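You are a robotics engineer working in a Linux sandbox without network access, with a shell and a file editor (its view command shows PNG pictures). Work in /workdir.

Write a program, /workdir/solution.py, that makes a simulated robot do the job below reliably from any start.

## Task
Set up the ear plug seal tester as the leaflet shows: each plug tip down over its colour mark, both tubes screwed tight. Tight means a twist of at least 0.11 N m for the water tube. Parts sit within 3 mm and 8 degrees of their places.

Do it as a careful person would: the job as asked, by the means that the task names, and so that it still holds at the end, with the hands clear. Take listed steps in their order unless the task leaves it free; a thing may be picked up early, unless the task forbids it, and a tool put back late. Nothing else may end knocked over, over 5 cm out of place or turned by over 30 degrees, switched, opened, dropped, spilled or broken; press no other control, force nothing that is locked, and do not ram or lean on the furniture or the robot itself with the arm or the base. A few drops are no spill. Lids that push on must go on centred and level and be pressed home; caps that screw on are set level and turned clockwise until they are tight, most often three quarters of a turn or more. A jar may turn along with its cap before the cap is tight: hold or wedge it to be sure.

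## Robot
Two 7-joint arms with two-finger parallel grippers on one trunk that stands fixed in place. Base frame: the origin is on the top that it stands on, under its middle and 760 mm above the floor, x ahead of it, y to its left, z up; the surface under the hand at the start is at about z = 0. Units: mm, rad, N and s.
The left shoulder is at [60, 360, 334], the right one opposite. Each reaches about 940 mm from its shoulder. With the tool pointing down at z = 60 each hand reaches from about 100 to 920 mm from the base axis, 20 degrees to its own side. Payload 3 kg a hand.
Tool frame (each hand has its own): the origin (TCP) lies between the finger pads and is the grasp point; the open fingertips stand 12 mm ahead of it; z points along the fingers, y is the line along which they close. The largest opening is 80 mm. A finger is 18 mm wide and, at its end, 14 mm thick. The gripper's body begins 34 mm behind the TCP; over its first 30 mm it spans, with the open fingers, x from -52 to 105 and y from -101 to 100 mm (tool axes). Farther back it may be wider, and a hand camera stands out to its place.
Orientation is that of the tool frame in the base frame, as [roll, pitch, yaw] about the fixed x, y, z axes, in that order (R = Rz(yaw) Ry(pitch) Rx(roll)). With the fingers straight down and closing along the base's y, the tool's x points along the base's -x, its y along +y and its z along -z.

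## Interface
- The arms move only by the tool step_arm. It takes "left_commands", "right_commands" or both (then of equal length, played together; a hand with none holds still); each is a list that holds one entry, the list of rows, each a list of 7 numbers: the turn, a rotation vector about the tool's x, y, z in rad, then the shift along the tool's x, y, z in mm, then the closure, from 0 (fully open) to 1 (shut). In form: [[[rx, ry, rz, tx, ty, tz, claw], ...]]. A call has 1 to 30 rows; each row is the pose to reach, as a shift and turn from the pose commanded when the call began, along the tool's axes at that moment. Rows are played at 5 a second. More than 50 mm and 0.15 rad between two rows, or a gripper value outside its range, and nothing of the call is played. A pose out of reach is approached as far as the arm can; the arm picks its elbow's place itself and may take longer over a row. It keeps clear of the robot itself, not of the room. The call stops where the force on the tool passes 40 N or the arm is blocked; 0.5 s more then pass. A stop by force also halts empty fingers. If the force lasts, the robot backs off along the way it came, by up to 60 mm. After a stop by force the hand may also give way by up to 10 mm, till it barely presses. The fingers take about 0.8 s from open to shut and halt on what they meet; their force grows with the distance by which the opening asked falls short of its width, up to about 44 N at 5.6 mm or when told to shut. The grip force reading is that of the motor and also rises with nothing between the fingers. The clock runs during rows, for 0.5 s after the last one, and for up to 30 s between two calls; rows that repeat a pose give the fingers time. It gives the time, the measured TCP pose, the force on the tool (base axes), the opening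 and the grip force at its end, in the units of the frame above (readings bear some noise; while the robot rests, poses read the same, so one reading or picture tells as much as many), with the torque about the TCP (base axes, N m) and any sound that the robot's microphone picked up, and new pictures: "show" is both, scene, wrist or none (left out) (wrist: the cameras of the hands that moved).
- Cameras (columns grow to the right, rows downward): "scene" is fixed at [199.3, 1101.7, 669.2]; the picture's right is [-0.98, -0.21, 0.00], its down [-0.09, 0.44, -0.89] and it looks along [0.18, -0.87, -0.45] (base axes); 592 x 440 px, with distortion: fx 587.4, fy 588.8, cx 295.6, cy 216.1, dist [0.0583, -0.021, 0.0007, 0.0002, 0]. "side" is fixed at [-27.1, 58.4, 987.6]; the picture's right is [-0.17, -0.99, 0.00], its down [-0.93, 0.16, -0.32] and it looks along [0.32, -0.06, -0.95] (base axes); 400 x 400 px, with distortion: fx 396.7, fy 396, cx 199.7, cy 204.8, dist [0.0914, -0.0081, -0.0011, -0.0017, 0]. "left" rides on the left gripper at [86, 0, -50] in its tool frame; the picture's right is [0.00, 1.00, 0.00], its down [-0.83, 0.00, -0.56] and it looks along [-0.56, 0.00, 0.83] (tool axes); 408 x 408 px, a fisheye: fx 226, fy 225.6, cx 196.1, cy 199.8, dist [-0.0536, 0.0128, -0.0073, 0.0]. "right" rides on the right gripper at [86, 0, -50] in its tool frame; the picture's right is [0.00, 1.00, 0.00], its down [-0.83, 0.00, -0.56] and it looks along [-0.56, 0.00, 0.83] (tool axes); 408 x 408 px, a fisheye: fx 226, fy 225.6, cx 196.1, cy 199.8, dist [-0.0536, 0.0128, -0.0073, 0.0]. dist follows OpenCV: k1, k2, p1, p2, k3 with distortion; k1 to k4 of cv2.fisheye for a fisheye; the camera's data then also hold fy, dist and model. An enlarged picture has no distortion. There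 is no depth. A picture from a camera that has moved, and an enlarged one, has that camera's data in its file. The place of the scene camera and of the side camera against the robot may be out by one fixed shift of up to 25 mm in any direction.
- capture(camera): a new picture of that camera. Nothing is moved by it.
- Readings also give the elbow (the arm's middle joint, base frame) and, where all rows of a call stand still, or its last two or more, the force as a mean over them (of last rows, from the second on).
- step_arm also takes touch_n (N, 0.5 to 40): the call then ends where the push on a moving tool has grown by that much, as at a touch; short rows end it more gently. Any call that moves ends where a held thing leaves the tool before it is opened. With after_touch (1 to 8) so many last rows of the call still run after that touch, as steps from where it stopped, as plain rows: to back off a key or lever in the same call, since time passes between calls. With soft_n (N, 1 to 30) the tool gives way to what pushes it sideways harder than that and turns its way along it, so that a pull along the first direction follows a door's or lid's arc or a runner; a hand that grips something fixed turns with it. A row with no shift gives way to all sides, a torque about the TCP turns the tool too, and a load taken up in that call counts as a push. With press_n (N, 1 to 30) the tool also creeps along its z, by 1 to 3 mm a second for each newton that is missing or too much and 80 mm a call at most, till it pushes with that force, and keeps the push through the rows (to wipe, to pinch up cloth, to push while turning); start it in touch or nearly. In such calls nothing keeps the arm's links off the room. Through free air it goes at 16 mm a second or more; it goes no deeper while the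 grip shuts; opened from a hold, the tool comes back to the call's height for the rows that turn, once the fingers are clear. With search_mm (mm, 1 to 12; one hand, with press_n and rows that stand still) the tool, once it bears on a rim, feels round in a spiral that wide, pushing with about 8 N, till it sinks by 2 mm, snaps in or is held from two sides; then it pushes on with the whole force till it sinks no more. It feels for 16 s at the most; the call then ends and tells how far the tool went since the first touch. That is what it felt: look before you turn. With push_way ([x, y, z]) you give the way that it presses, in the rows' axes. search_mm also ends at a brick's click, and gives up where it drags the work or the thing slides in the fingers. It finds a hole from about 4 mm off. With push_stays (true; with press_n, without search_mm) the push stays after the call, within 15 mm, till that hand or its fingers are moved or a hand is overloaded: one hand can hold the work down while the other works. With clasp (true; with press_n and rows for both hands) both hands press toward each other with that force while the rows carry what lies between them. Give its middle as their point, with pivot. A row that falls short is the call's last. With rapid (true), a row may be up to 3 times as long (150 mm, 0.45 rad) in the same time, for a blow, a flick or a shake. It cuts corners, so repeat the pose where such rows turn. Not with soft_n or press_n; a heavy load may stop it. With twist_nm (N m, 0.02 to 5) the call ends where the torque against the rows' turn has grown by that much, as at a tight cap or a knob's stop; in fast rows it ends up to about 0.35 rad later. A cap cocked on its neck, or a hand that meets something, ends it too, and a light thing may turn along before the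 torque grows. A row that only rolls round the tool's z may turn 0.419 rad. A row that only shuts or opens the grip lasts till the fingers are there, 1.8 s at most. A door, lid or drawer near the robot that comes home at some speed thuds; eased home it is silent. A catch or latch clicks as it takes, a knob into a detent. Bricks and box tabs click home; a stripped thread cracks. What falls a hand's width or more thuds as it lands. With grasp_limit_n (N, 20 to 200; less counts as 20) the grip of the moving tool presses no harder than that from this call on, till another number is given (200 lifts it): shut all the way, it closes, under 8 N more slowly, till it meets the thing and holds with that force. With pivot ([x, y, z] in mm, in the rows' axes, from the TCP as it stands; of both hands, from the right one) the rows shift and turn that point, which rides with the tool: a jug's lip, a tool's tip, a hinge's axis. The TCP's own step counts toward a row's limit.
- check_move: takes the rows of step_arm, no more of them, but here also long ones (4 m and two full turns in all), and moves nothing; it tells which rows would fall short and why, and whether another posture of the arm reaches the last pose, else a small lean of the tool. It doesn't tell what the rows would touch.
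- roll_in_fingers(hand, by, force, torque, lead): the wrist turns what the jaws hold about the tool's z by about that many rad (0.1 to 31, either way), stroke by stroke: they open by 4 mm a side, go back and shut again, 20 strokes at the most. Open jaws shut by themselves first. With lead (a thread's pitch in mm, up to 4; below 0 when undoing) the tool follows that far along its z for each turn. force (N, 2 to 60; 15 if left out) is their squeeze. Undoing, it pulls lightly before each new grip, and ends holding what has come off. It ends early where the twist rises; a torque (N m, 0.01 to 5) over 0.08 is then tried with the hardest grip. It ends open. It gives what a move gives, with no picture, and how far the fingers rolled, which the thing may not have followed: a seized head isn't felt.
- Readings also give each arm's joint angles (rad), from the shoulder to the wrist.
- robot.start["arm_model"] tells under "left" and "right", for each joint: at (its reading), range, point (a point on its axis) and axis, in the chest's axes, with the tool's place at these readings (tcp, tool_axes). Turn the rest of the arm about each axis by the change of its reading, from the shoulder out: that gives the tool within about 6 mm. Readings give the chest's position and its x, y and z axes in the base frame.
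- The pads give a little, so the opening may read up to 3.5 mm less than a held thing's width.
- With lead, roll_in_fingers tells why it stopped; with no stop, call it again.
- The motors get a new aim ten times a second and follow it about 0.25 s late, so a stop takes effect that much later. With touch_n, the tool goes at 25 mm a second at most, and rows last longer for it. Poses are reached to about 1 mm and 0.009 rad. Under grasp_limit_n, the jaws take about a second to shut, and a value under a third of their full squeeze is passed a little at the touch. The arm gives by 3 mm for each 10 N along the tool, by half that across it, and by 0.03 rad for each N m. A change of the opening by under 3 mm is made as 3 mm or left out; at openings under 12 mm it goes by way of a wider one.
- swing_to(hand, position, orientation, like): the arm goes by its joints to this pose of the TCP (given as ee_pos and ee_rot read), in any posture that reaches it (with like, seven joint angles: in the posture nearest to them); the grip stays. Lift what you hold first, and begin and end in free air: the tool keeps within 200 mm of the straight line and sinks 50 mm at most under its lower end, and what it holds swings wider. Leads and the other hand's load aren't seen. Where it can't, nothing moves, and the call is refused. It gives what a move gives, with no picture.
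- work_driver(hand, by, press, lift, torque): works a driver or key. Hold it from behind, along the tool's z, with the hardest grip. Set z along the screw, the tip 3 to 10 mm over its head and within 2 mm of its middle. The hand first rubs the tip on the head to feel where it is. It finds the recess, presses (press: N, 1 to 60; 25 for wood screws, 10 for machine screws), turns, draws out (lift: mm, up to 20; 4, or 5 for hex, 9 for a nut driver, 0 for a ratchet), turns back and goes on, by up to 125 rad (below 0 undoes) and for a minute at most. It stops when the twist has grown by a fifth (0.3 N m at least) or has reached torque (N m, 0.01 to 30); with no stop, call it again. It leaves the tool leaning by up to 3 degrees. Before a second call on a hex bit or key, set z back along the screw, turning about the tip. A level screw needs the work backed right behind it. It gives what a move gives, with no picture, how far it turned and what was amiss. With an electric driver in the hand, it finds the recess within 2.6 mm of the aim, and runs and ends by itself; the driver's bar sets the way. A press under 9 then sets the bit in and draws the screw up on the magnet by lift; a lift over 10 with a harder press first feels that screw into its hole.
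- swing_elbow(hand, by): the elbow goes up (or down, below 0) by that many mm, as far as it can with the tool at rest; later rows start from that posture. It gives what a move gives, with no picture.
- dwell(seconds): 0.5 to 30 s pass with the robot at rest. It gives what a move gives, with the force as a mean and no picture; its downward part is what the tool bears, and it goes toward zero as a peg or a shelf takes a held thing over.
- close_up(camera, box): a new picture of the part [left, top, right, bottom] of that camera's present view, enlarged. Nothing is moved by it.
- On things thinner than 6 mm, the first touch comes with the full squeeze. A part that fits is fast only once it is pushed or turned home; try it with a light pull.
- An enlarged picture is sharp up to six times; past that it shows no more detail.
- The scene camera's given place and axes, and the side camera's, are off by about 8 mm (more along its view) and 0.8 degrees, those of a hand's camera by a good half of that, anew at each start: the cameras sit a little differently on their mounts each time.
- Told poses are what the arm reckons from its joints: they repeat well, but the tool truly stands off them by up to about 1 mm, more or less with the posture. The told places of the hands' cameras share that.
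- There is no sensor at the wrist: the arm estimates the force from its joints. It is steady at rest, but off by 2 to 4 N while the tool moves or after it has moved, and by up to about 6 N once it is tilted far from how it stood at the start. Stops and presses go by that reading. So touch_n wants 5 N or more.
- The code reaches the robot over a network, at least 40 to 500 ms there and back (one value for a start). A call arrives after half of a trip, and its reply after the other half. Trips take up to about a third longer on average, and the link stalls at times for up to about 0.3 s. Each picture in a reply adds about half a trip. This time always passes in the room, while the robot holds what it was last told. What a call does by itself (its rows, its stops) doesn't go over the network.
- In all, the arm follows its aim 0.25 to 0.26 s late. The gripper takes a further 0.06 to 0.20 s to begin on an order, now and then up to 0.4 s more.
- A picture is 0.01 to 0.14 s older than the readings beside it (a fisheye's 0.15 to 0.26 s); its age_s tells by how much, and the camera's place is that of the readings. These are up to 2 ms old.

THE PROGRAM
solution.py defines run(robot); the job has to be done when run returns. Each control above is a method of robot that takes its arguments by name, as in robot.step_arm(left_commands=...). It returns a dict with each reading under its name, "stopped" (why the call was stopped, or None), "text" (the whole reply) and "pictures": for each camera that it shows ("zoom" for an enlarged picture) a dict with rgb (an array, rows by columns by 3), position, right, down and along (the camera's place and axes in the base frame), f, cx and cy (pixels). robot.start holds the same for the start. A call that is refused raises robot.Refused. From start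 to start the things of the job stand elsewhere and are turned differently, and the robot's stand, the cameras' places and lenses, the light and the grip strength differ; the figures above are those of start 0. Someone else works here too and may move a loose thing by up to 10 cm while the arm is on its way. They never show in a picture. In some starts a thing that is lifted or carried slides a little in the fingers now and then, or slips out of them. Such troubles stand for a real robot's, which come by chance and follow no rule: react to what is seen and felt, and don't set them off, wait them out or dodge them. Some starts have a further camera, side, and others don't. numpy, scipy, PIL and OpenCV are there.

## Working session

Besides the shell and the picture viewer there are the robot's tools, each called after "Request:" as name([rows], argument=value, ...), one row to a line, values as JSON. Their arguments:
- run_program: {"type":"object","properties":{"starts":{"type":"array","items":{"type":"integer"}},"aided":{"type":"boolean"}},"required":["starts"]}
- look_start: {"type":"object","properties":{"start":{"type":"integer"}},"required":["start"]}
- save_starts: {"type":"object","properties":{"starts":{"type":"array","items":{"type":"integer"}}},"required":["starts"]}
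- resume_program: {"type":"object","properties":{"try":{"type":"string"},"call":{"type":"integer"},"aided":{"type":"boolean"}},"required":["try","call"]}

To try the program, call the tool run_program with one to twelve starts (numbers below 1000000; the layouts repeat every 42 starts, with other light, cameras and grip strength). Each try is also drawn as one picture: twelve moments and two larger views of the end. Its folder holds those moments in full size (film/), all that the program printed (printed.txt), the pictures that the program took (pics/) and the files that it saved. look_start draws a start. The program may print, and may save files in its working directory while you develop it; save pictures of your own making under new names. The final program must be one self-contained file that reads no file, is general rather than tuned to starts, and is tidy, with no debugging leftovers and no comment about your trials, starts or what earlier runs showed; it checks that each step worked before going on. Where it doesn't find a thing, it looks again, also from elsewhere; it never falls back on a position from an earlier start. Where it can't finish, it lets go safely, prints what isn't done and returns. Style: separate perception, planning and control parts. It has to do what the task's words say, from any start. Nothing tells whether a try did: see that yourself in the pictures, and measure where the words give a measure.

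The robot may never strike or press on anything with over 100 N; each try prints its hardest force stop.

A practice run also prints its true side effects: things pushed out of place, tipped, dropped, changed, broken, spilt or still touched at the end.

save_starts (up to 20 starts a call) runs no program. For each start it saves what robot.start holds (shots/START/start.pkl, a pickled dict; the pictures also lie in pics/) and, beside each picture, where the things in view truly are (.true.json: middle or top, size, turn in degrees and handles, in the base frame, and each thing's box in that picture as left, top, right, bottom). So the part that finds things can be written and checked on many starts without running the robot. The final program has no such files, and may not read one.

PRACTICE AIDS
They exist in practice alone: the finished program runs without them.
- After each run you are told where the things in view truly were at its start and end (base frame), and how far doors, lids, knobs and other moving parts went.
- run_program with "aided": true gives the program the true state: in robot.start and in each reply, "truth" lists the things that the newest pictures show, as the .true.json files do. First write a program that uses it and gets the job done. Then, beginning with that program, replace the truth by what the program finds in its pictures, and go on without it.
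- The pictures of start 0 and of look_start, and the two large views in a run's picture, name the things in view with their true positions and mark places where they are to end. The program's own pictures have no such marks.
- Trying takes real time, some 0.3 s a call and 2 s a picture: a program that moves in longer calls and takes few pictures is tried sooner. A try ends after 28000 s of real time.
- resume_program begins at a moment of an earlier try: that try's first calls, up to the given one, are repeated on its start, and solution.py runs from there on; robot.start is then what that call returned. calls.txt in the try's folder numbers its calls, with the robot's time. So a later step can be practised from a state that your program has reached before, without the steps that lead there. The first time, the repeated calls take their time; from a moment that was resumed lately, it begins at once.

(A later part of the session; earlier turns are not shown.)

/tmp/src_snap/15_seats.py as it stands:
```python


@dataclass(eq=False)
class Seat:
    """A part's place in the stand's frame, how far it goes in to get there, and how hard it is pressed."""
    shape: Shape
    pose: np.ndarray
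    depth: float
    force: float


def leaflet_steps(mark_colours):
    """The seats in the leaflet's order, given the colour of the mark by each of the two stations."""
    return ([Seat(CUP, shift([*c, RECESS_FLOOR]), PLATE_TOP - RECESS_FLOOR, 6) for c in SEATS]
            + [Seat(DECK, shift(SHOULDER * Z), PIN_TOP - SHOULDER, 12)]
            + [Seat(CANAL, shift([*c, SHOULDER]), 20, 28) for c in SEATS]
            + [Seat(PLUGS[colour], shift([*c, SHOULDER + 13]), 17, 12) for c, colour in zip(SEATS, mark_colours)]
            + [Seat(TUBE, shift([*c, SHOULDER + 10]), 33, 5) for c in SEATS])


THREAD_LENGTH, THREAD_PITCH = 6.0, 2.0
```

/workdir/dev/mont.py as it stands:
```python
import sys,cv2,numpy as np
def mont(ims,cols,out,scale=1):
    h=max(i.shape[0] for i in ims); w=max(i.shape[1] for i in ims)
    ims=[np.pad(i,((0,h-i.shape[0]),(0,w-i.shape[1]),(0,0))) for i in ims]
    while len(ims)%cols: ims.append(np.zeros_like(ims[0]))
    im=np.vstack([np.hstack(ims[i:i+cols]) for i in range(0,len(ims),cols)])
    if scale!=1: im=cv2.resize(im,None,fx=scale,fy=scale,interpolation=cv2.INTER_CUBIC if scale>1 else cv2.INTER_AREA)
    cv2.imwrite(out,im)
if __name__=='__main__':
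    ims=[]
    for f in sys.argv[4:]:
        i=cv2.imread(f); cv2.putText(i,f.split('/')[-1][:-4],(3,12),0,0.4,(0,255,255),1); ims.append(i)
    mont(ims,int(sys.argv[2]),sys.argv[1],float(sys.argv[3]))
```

View /workdir/tmp/a.png

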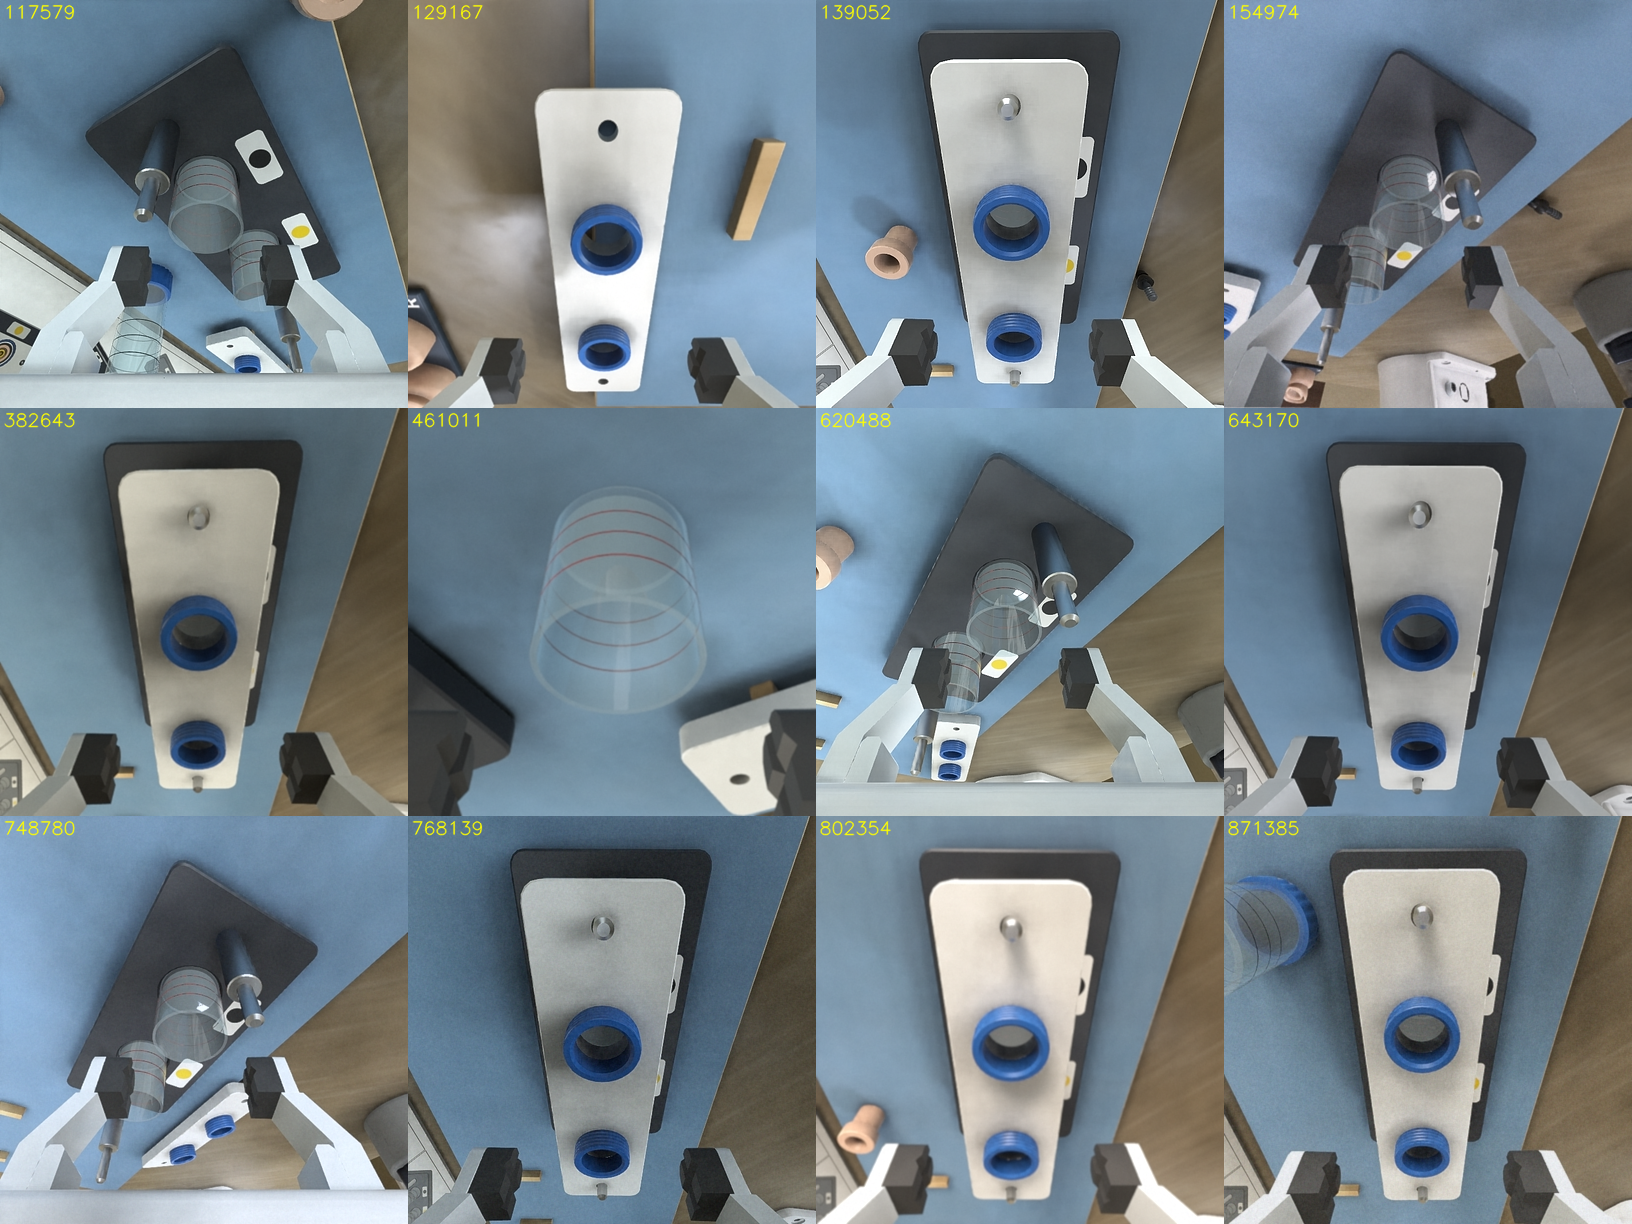

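View /workdir/tmp/b.png

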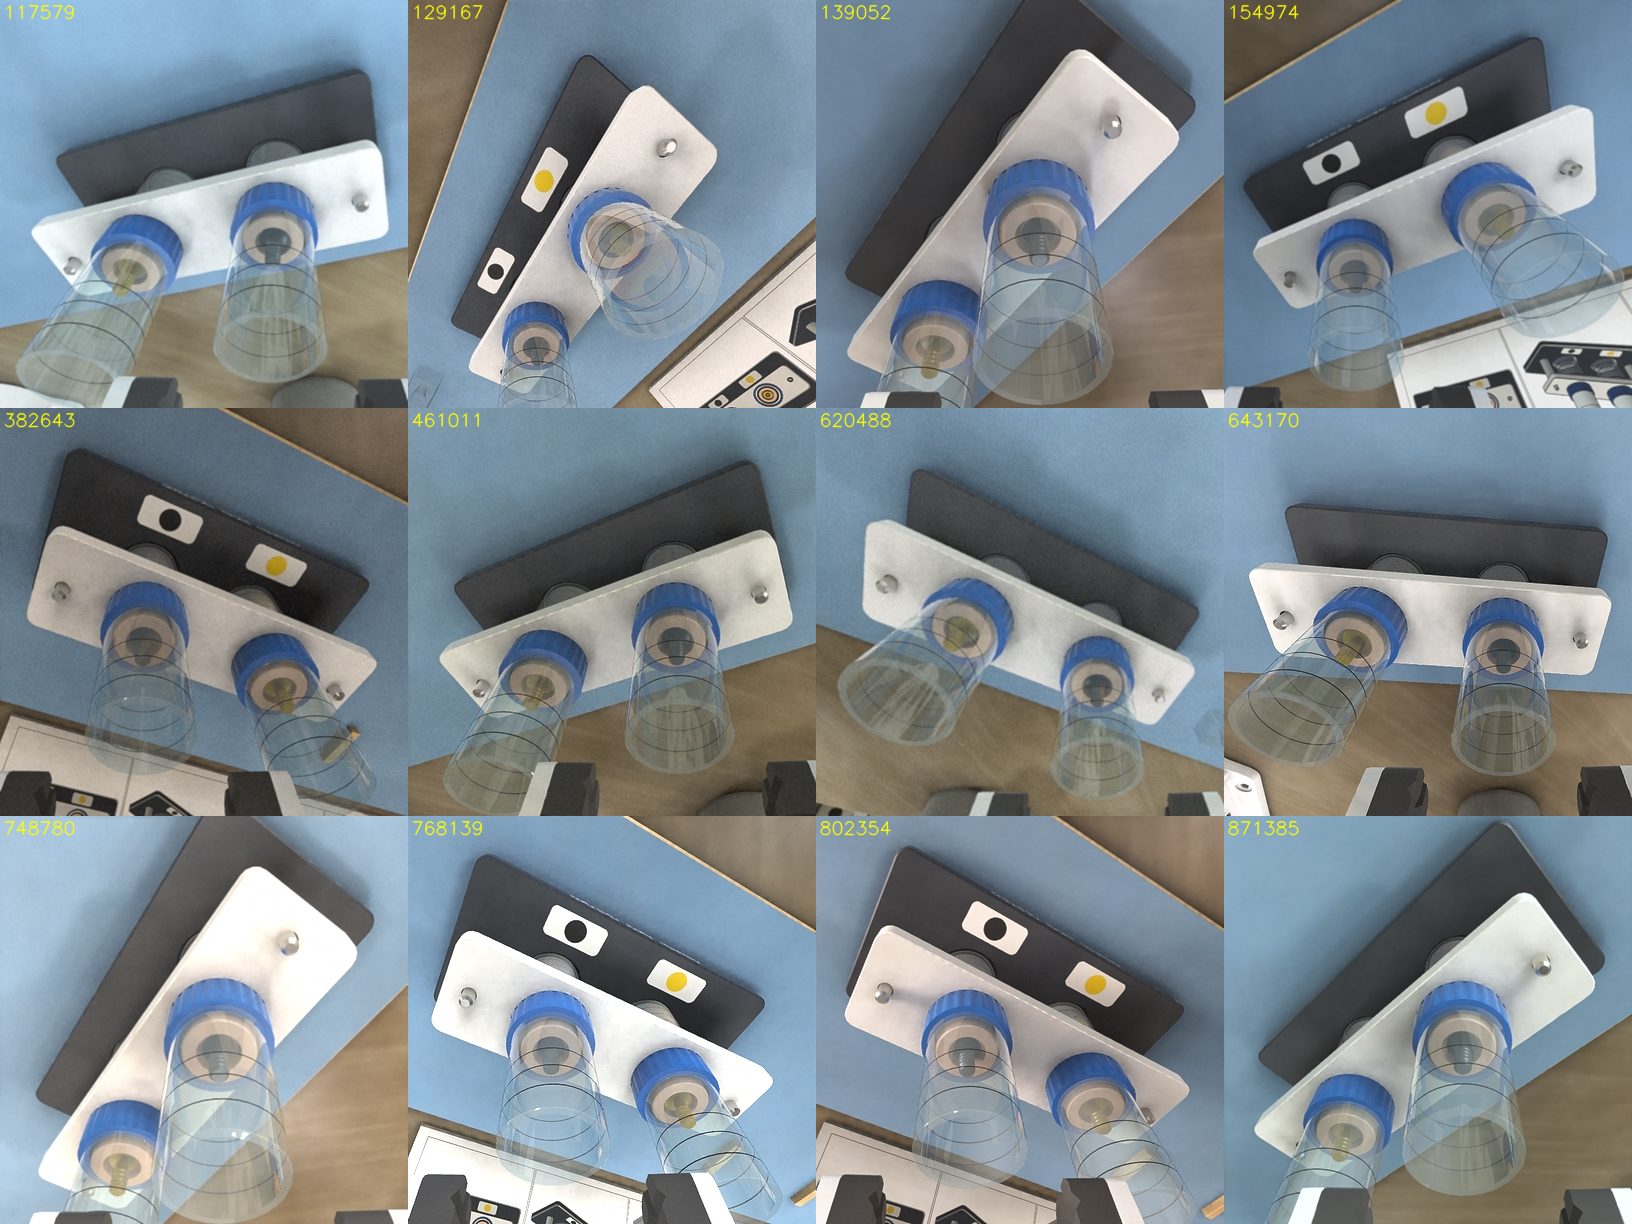

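```bash
cd /workdir/dev && md5sum ../solution.py && cat chk.py && ls ../runs/035_start461011 && ls ../runs/035_start461011/pics | head -100 && cat ../runs/035_start461011/printed.txt
```

```text
15fe512de842da7dbe04d167b5f9eaf2  ../solution.py
import sys,glob,json,cv2,numpy as np
from mont import mont
runs=sorted(glob.glob(f'../runs/{sys.argv[1]}')); A,B=[],[]
for r in runs:
    P=sorted(glob.glob(r+'/pics/*_zoom.json'),key=lambda f:int(f.split('/')[-1].split('_')[0])); R=[]
    for f in P:
        j=json.load(open(f)); h,w=cv2.imread(f[:-4]+'png').shape[:2]
        d=np.array(j['along'])+(w/2-j['cx'])/j['f']*np.array(j['right'])+(h/2-j['cy'])/j['f']*np.array(j['down']); R.append((np.array(j['position']),d/np.linalg.norm(d),j['f']))
    miss=lambda k,p:np.linalg.norm(np.cross(p-R[k][0],R[k][1]))
    o=min([np.array([x,y,0]) for x in (247,297) for y in (0,50)],key=lambda o:miss(-1,o+[0,-34,114])+miss(-2,o+[0,0,77]))
    ks=[k for k in range(len(R)) if miss(k,o+[0,-34,38])<10 and R[k][0][2]<185]
    def im(k):
        i=cv2.imread(P[k][:-4]+'png'); cv2.putText(i,r.split('start')[1],(3,18),0,0.6,(0,255,255),1,cv2.LINE_AA); return i
    A+=[im(ks[-1]-1)]; B+=[im(-2)]
mont(A,4,'../tmp/a.png',1); mont(B,4,'../tmp/b.png',1)
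calls.txt
film
film.png
pics
printed.txt
solution.py
000_left.json
000_left.png
000_right.json
000_right.png
000_scene.json
000_scene.png
000_side.json
000_side.png
007_zoom.json
007_zoom.png
011_zoom.json
011_zoom.png
015_zoom.json
015_zoom.png
018_zoom.json
018_zoom.png
023_zoom.json
023_zoom.png
027_zoom.json
027_zoom.png
031_zoom.json
031_zoom.png
034_zoom.json
034_zoom.png
038_zoom.json
038_zoom.png
039_zoom.json
039_zoom.png
040_zoom.json
040_zoom.png
041_zoom.json
041_zoom.png
042_zoom.json
042_zoom.png
043_zoom.json
043_zoom.png
044_zoom.json
044_zoom.png
045_zoom.json
045_zoom.png
047_zoom.json
047_zoom.png
048_zoom.json
048_zoom.png
049_zoom.json
049_zoom.png
050_zoom.json
050_zoom.png
052_zoom.json
052_zoom.png
053_zoom.json
053_zoom.png
054_zoom.json
054_zoom.png
059_zoom.json
059_zoom.png
060_zoom.json
060_zoom.png
061_zoom.json
061_zoom.png
062_zoom.json
062_zoom.png
064_zoom.json
064_zoom.png
065_zoom.json
065_zoom.png
066_zoom.json
066_zoom.png
067_zoom.json
067_zoom.png
068_zoom.json
068_zoom.png
069_zoom.json
069_zoom.png
070_zoom.json
070_zoom.png
072_zoom.json
072_zoom.png
080_zoom.json
080_zoom.png
083_zoom.json
083_zoom.png
096_zoom.json
096_zoom.png
097_zoom.json
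097_zoom.png
101_zoom.json
101_zoom.png
102_zoom.json
102_zoom.png
110_zoom.json
110_zoom.png
111_zoom.json
111_zoom.png
117_zoom.json
117_zoom.png
120_zoom.json
120_zoom.png
132_zoom.json
132_zoom.png
The water tube bore twists of 0.45 and 0.58 N m.
The water tube bore twists of 0.23 and 0.25 N m.
The tester is set up.
```

```bash
cd /workdir/dev && ls src && wc -l src/* && head -80 ../runs/035_start461011/calls.txt
```

```text
00_head.py
05_solid.py
10_shapes.py
15_seats.py
20_edges.py
30_scene.py
40_kin.py
50_plan.py
60_arm.py
70_job.py
   99 src/00_head.py
   68 src/05_solid.py
  143 src/10_shapes.py
   19 src/15_seats.py
  306 src/20_edges.py
  176 src/30_scene.py
  249 src/40_kin.py
  268 src/50_plan.py
  169 src/60_arm.py
  500 src/70_job.py
 1997 total
1 1.5 s step_arm
2 3.2 s step_arm
3 5.3 s swing_to
4 7.5 s swing_to
5 8.9 s step_arm
6 9.3 s close_up
7 11.9 s swing_to
8 13.3 s step_arm
9 13.6 s close_up
10 16.3 s swing_to
11 17.8 s step_arm
12 18.1 s close_up
13 20.6 s swing_to
14 22.0 s step_arm
15 22.4 s close_up
16 25.2 s swing_to
17 27.5 s swing_to
18 28.9 s step_arm
19 29.2 s close_up
20 32.0 s swing_to
21 33.4 s step_arm
22 33.7 s close_up
23 36.7 s swing_to
24 38.1 s step_arm
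25 38.5 s close_up
26 41.0 s swing_to
27 42.4 s step_arm
28 42.8 s close_up
29 46.0 s swing_to
30 47.5 s step_arm
31 47.8 s close_up
32 48.3 s close_up
33 48.8 s close_up
34 49.3 s close_up
35 49.8 s close_up
36 50.3 s close_up
37 50.8 s close_up
38 51.2 s close_up
39 51.8 s close_up
40 53.6 s close_up
41 54.2 s close_up
42 57.0 s close_up
43 57.7 s close_up
44 58.6 s close_up
45 60.4 s close_up
46 65.2 s swing_to
47 67.4 s swing_to
48 68.8 s step_arm
49 69.1 s close_up
50 69.6 s close_up
51 70.1 s close_up
52 70.6 s close_up
53 71.0 s close_up
54 71.5 s close_up
55 72.0 s close_up
56 72.5 s close_up
57 73.0 s close_up
58 74.4 s close_up
59 77.1 s close_up
60 77.8 s close_up
61 83.4 s step_arm
62 85.5 s swing_to
63 87.8 s swing_to
64 89.9 s swing_to
65 91.3 s step_arm
66 91.7 s close_up
67 95.4 s step_arm
68 95.7 s close_up
69 97.7 s step_arm
70 99.1 s step_arm
71 101.8 s step_arm
72 103.8 s step_arm
73 105.7 s step_arm
74 107.7 s step_arm
75 110.2 s swing_to
76 112.5 s swing_to
77 114.0 s step_arm
78 114.3 s close_up
79 114.9 s close_up
80 116.7 s step_arm
```

```bash
cd /workdir/dev && cat src/00_head.py src/10_shapes.py src/15_seats.py
```

```text
"""Sets up the ear plug seal tester: cups, deck, ear canals, plugs and water tubes, in that order.

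Units are mm, rad, N and s. A pose is a 4 x 4 matrix in the base frame unless it is named otherwise.
"""
import collections
import functools
import heapq
import itertools
from dataclasses import dataclass

import cv2
import numpy as np
from numpy.lib.stride_tricks import sliding_window_view
from scipy.optimize import least_squares
from scipy.spatial.transform import Rotation

# ======================================================================================
# Geometry
# ======================================================================================

X, Y, Z = np.eye(3)


def norm(v):
    return np.linalg.norm(v, axis=-1)


def unit(v):
    return v / np.maximum(norm(v), 1e-12)[..., None]


def turn(axis, angle, centre=(0.0, 0.0, 0.0)):
    """The pose (or poses, for many angles) that turns about an axis through a centre."""
    angle = np.asarray(angle, float)[..., None, None]
    cross = np.cross(np.eye(3), axis)
    out = np.tile(np.eye(4), angle.shape[:-2] + (1, 1))
    out[..., :3, :3] += np.sin(angle) * cross + (1 - np.cos(angle)) * (cross @ cross)
    out[..., :3, 3] = centre - out[..., :3, :3] @ centre
    return out


def shift(offset):
    offset = np.asarray(offset, float)
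    out = np.tile(np.eye(4), offset.shape[:-1] + (1, 1))
    out[..., :3, 3] = offset
    return out


def from_step(step):
    """The pose given by a rotation vector and a shift, six numbers in all."""
    out = shift(step[3:6])
    out[:3, :3] = cv2.Rodrigues(np.array(step[:3], float))[0]
    return out


def to_step(pose):
    return np.r_[Rotation.from_matrix(pose[:3, :3]).as_rotvec(), pose[:3, 3]]


def inverse(pose):
    return np.linalg.inv(pose)


def apply(pose, points):
    """Points (n, 3) carried by a pose, or by each of many poses."""
    return points @ np.swapaxes(pose[..., :3, :3], -1, -2) + pose[..., None, :3, 3]


def spot(pose, point=(0.0, 0.0, 0.0)):
    """Where one point of a posed frame lies."""
    return pose[..., :3, :3] @ np.asarray(point, float) + pose[..., :3, 3]


def angle_between(a, b):
    return np.arccos(np.clip(np.sum(unit(a) * unit(b), -1), -1, 1))


def swing(a, b, centre=(0.0, 0.0, 0.0)):
    """The least turn that takes direction a to direction b."""
    axis = np.cross(a, b)
    if norm(axis) < 1e-9:
        axis = np.cross(a, X if abs(a[0]) < 0.9 else Y)
    return turn(unit(axis), angle_between(a, b), centre)


def along(origin, axis):
    """A pose at an origin whose z is the given axis."""
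    return shift(origin) @ swing(Z, unit(np.asarray(axis, float)))


def heading(angle):
    return np.stack([np.cos(angle), np.sin(angle), np.zeros_like(angle, float)], -1)


def around(count):
    return np.linspace(-np.pi, np.pi, count, endpoint=False)


DOWN = turn(Y, np.pi)


# ======================================================================================
# The parts of the tester
# ======================================================================================

def circle(radius, z, centre=(0.0, 0.0), count=32, printed=False):
    """Edge samples of a level circle: point, tangent and, for a printed line, the way it faces."""
    out = heading(around(count))
    return np.stack([np.array([*centre, z]) + radius * out, np.cross(Z, out), printed * out], 1)


def oblong(half, corner, z, spacing, centre=(0.0, 0.0)):
    """Edge samples of the straight sides of a level rectangle with rounded corners."""
    samples = []
    for out, run, (offset, length) in ((X, Y, half), (-X, Y, half), (Y, X, half[::-1]), (-Y, X, half[::-1])):
        for way in np.linspace(corner - length, length - corner, 1 + int(2 * (length - corner) / spacing)):
            samples.append([np.array([*centre, z]) + offset * out + way * run, run, 0 * out])
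    return np.array(samples)


def wall(low, high, count, centre=(0.0, 0.0)):
    """Samples of the two outlines of a cone between two (z, radius) pairs: centre, radius, slope, side."""
    slope = (high[1] - low[1]) / (high[0] - low[0])
    levels = np.linspace(low, high, 2 * count + 1)[1::2]
    return np.array([[*centre, z, radius, slope, side] for z, radius in levels for side in (-1, 1)])


def dots(radius, z, centre=(0.0, 0.0), count=8):
    return circle(radius, z, centre, count)[:, 0]


DARK, RED = (-0.6, -0.6, -0.6), (1.0, -1.0, 0.0)


class Shape:
    """A kind of part as the cameras see it. Its frame's origin is under its middle and z points up.

    `grain` is the step of a search for it, and `sure` the rating from which a picture is taken to show it.
    """

    def __init__(self, name, rims, walls, opaque, colours, solids, grain, sure=0.36, lying_tilt=90.0, ink=DARK):
        self.name, self.rims, self.walls = name, np.concatenate(rims), np.concatenate(walls)
        self.opaque, self.solids, self.grain, self.sure, self.lying_tilt = opaque, solids, grain, sure, lying_tilt
        self.colours = {colour: np.concatenate(points) for colour, points in colours.items()}
        self.surface = np.concatenate([solid.points() for solid in solids])
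        self.height = self.surface[:, 2].max()
        self.middle = self.height / 2 * Z
        self.radius = norm(self.surface[:, :2]).max()
        self.inks = np.outer(np.r_[self.rims[:, 2].any(1), np.zeros(len(self.walls))], ink)
        self.is_round = all(solid.rounded for solid in solids)

    def edges(self, eye):
        """Points and tangents of the edges, and how plainly each shows from the eye (or from many eyes)."""
        eye = eye[..., None, :]
        centre, (radius, slope, side) = self.walls[:, :3], self.walls[:, 3:].T
        x, y, z = np.moveaxis(eye - centre, -1, 0)
        cosine = (radius + slope * z) / (np.hypot(x, y) + 1e-9)
        out = heading(np.arctan2(y, x) + side * np.arccos(np.clip(cosine, -1, 1)))
        rim, run, facing = (self.rims[:, i] + 0 * eye for i in range(3))
        points = np.concatenate([rim, centre + radius[:, None] * out], -2)
        tangents = np.concatenate([run, Z + slope[:, None] * out], -2)
        seen = np.concatenate([np.sum(facing * unit(eye - rim), -1) >= 0.3 * norm(facing), np.abs(cosine) < 1], -1)
        for solid in self.opaque:
            seen &= ~solid.cuts(eye, points)
        return points, tangents, seen * np.sin(angle_between(tangents, eye - points))


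SEATS = [(0.0, 34.0), (0.0, -34.0)]
POSTS = [(0.0, 74.0), (0.0, -74.0)]
MARKS = [(-34.0, 34.0), (-34.0, -34.0)]
PLATE_TOP, RECESS_FLOOR, SHOULDER, PIN_TOP = 13.0, 9.0, 58.0, 76.0
THREAD_PITCH = 2.0

STAND = Shape(
    "stand",
    rims=[oblong((45.2, 95.1), 9, 11.5, 12, (-3, 0))]
    + [circle(5.9, PLATE_TOP, c, 16) for c in MARKS] + [oblong((8.1, 17.1), 3, PLATE_TOP, 4, c) for c in MARKS]
    + [circle(19.6, 11.4, c, 16) for c in SEATS] + [circle(6.5, SHOULDER - 1, c, 12) for c in POSTS],
    walls=[wall((20, 6.5), (56, 6.5), 4, c) for c in POSTS] + [wall((60, 3), (73, 3), 4, c) for c in POSTS],
    opaque=[drum(r, (0, z), c) for c in POSTS for r, z in ((6.3, SHOULDER - 1.2), (2.8, PIN_TOP - 1))],
    colours={"white": [dots(2, PLATE_TOP, (x, y + d), 4) for x, y in MARKS for d in (-11.5, 11.5)]},
    solids=[block((-48, 42), (-95, 95), (0, PLATE_TOP))]
    + [drum(r, (0, z), c) for c in POSTS for r, z in ((6.5, SHOULDER), (3, PIN_TOP))],
    grain=2.5)

DECK = Shape(
    "deck",
    rims=[oblong((24.05, 86.05), 8, z, 9) for z in (0.8, 9.7)] + [circle(3.2, 10, c, 12) for c in POSTS]
    + [circle(r, z, c, 20) for c in SEATS for r, z in ((10.15, 20), (14.05, 20), (14.1, 11.2))],
    walls=[wall((11, 14.15), (19, 14.15), 2, c) for c in SEATS],
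    opaque=[block((-23.95, 23.95), (-85.95, 85.95), (0.9, 9.6))] + [drum(13.9, (9, 19.9), c) for c in SEATS],
    colours={"blue": [dots(12.2, 19, c) for c in SEATS],
             "white": [dots(12, 10, (0, y), 4) for y in (-68, 0, 68)]},
    solids=[block((-24, 24), (-86, 86), (0, 10))] + [drum(14.3, (10, 20), c) for c in SEATS],
    grain=2.5)

CUP = Shape(
    "drip cup",
    rims=[circle(18, 0.4), circle(18, 40), circle(16.6, 40, count=16), circle(16.6, 2.8, count=16)]
    + [circle(18.2, z, count=24, printed=True) for z in (12, 20, 28)],
    walls=[wall((0, 18), (40, 18), 12)],
    opaque=[], colours={}, solids=[drum(18, (0, 40))], grain=1.3, ink=RED)

CUP_FLOOR = Shape("cup floor", [circle(16.6, 2.9, count=64)], [np.zeros((0, 6))], [], {}, CUP.solids, CUP.grain)

TUBE = Shape(
    "water tube",
    rims=[circle(19.35, 0.1), circle(19.3, 15.9), circle(16.95, 74), circle(14.5, 74, count=16)]
    + [circle(17.15, z, count=20, printed=True) for z in (44, 54, 64)],
    walls=[wall((0, 19.4), (16, 19.4), 5), wall((17, 16.9), (74, 16.9), 14)],
    opaque=[drum(19.2, (0.2, 15.8))],
    colours={"blue": [dots(17.5, z) for z in (4, 12)]},
    solids=[drum(19.4, (0, 16)), drum(17, (16, 74))], grain=1.8, lying_tilt=92.3)

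CANAL = Shape(
    "ear canal",
    rims=[circle(9.95, 0.75, count=24), circle(13, 20.1), circle(12.95, 29.4), circle(7.8, 30, count=20)],
    walls=[wall((1, 10), (20, 10), 8), wall((20, 13), (29.3, 13), 4)],
    opaque=[drum(9.9, (0.8, 21)), drum(12.9, (20.15, 29.35)), drum(12.2, (21, 29.9))],
    colours={"peach": [dots(7, 4), dots(8, 14), dots(10.5, 23), dots(10.5, 29)]},
    solids=[drum(10, (0, 20), spacing=7), drum(13, (20, 30), spacing=7)], grain=1.2, sure=0.45, lying_tilt=83.0)


def plug_shape(colour, flanges):
    """An ear plug, tip down: its flanges, each from one (z, radius) pair to another, and its stem."""
    cores = [drum(radius - 0.15, (z, high[0] - 0.1))
             for low, high in flanges for z, radius in np.linspace(low, high, 5)[1::2]]
    return Shape(
        f"{colour} plug",
        rims=[circle(2.3, 0.1, count=12), circle(3.15, 29.3, count=16), circle(2.4, 30, count=12)]
        + [circle(radius, z, count=int(4 * radius)) for _, (z, radius) in flanges],
        walls=[wall(low, high, 3) for low, high in flanges]
        + [wall((16, 2.7), (20, 2.7), 3), wall((20.5, 3.1), (29.3, 3.1), 5)],
        opaque=[drum(2.2, (0.2, 29.9)), drum(2.9, (20.5, 29.2))] + cores,
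        colours={colour: [dots(r, z, count=4) for r, z in ((1.5, 2), (3, 8), (4.5, 12.5), (1, 19), (1.5, 28))]},
        solids=[drum(r, z, spacing=5) for r, z in ((3.2, (0, 5)), (4.6, (5, 11)), (6.2, (11, 14)), (3.2, (14, 30)))],
        grain=0.7, sure=0.44, lying_tilt=79.0)


FLANGES = {"yellow": [((0.5, 2.7), (4.5, 4.2)), ((5.2, 3.6), (9.1, 5.25)), ((9.8, 4.5), (13.7, 6.2))],
           "black": [((0.5, 2.8), (7, 4.75)), ((7.5, 4.0), (13.8, 6.2))]}
PLUGS = {colour: plug_shape(colour, flanges) for colour, flanges in FLANGES.items()}


@dataclass(eq=False)
class Seat:
    """A part's place in the stand's frame, how far it goes in, how hard it is pressed, and its thread's length."""
    shape: Shape
    pose: np.ndarray
    depth: float
    force: float
    thread: float = 0.0


def leaflet_steps(mark_colours):
    """The seats in the leaflet's order, given the colour of the mark by each of the two stations."""
    return ([Seat(CUP, shift([*c, RECESS_FLOOR]), PLATE_TOP - RECESS_FLOOR, 6) for c in SEATS]
            + [Seat(DECK, shift(SHOULDER * Z), PIN_TOP - SHOULDER, 12)]
            + [Seat(CANAL, shift([*c, SHOULDER]), 20, 8) for c in SEATS]
            + [Seat(PLUGS[colour], shift([*c, SHOULDER + 13]), 17, 8) for c, colour in zip(SEATS, mark_colours)]
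            + [Seat(TUBE, shift([*c, SHOULDER + 10]), 33, 5, thread=6) for c in SEATS])
```

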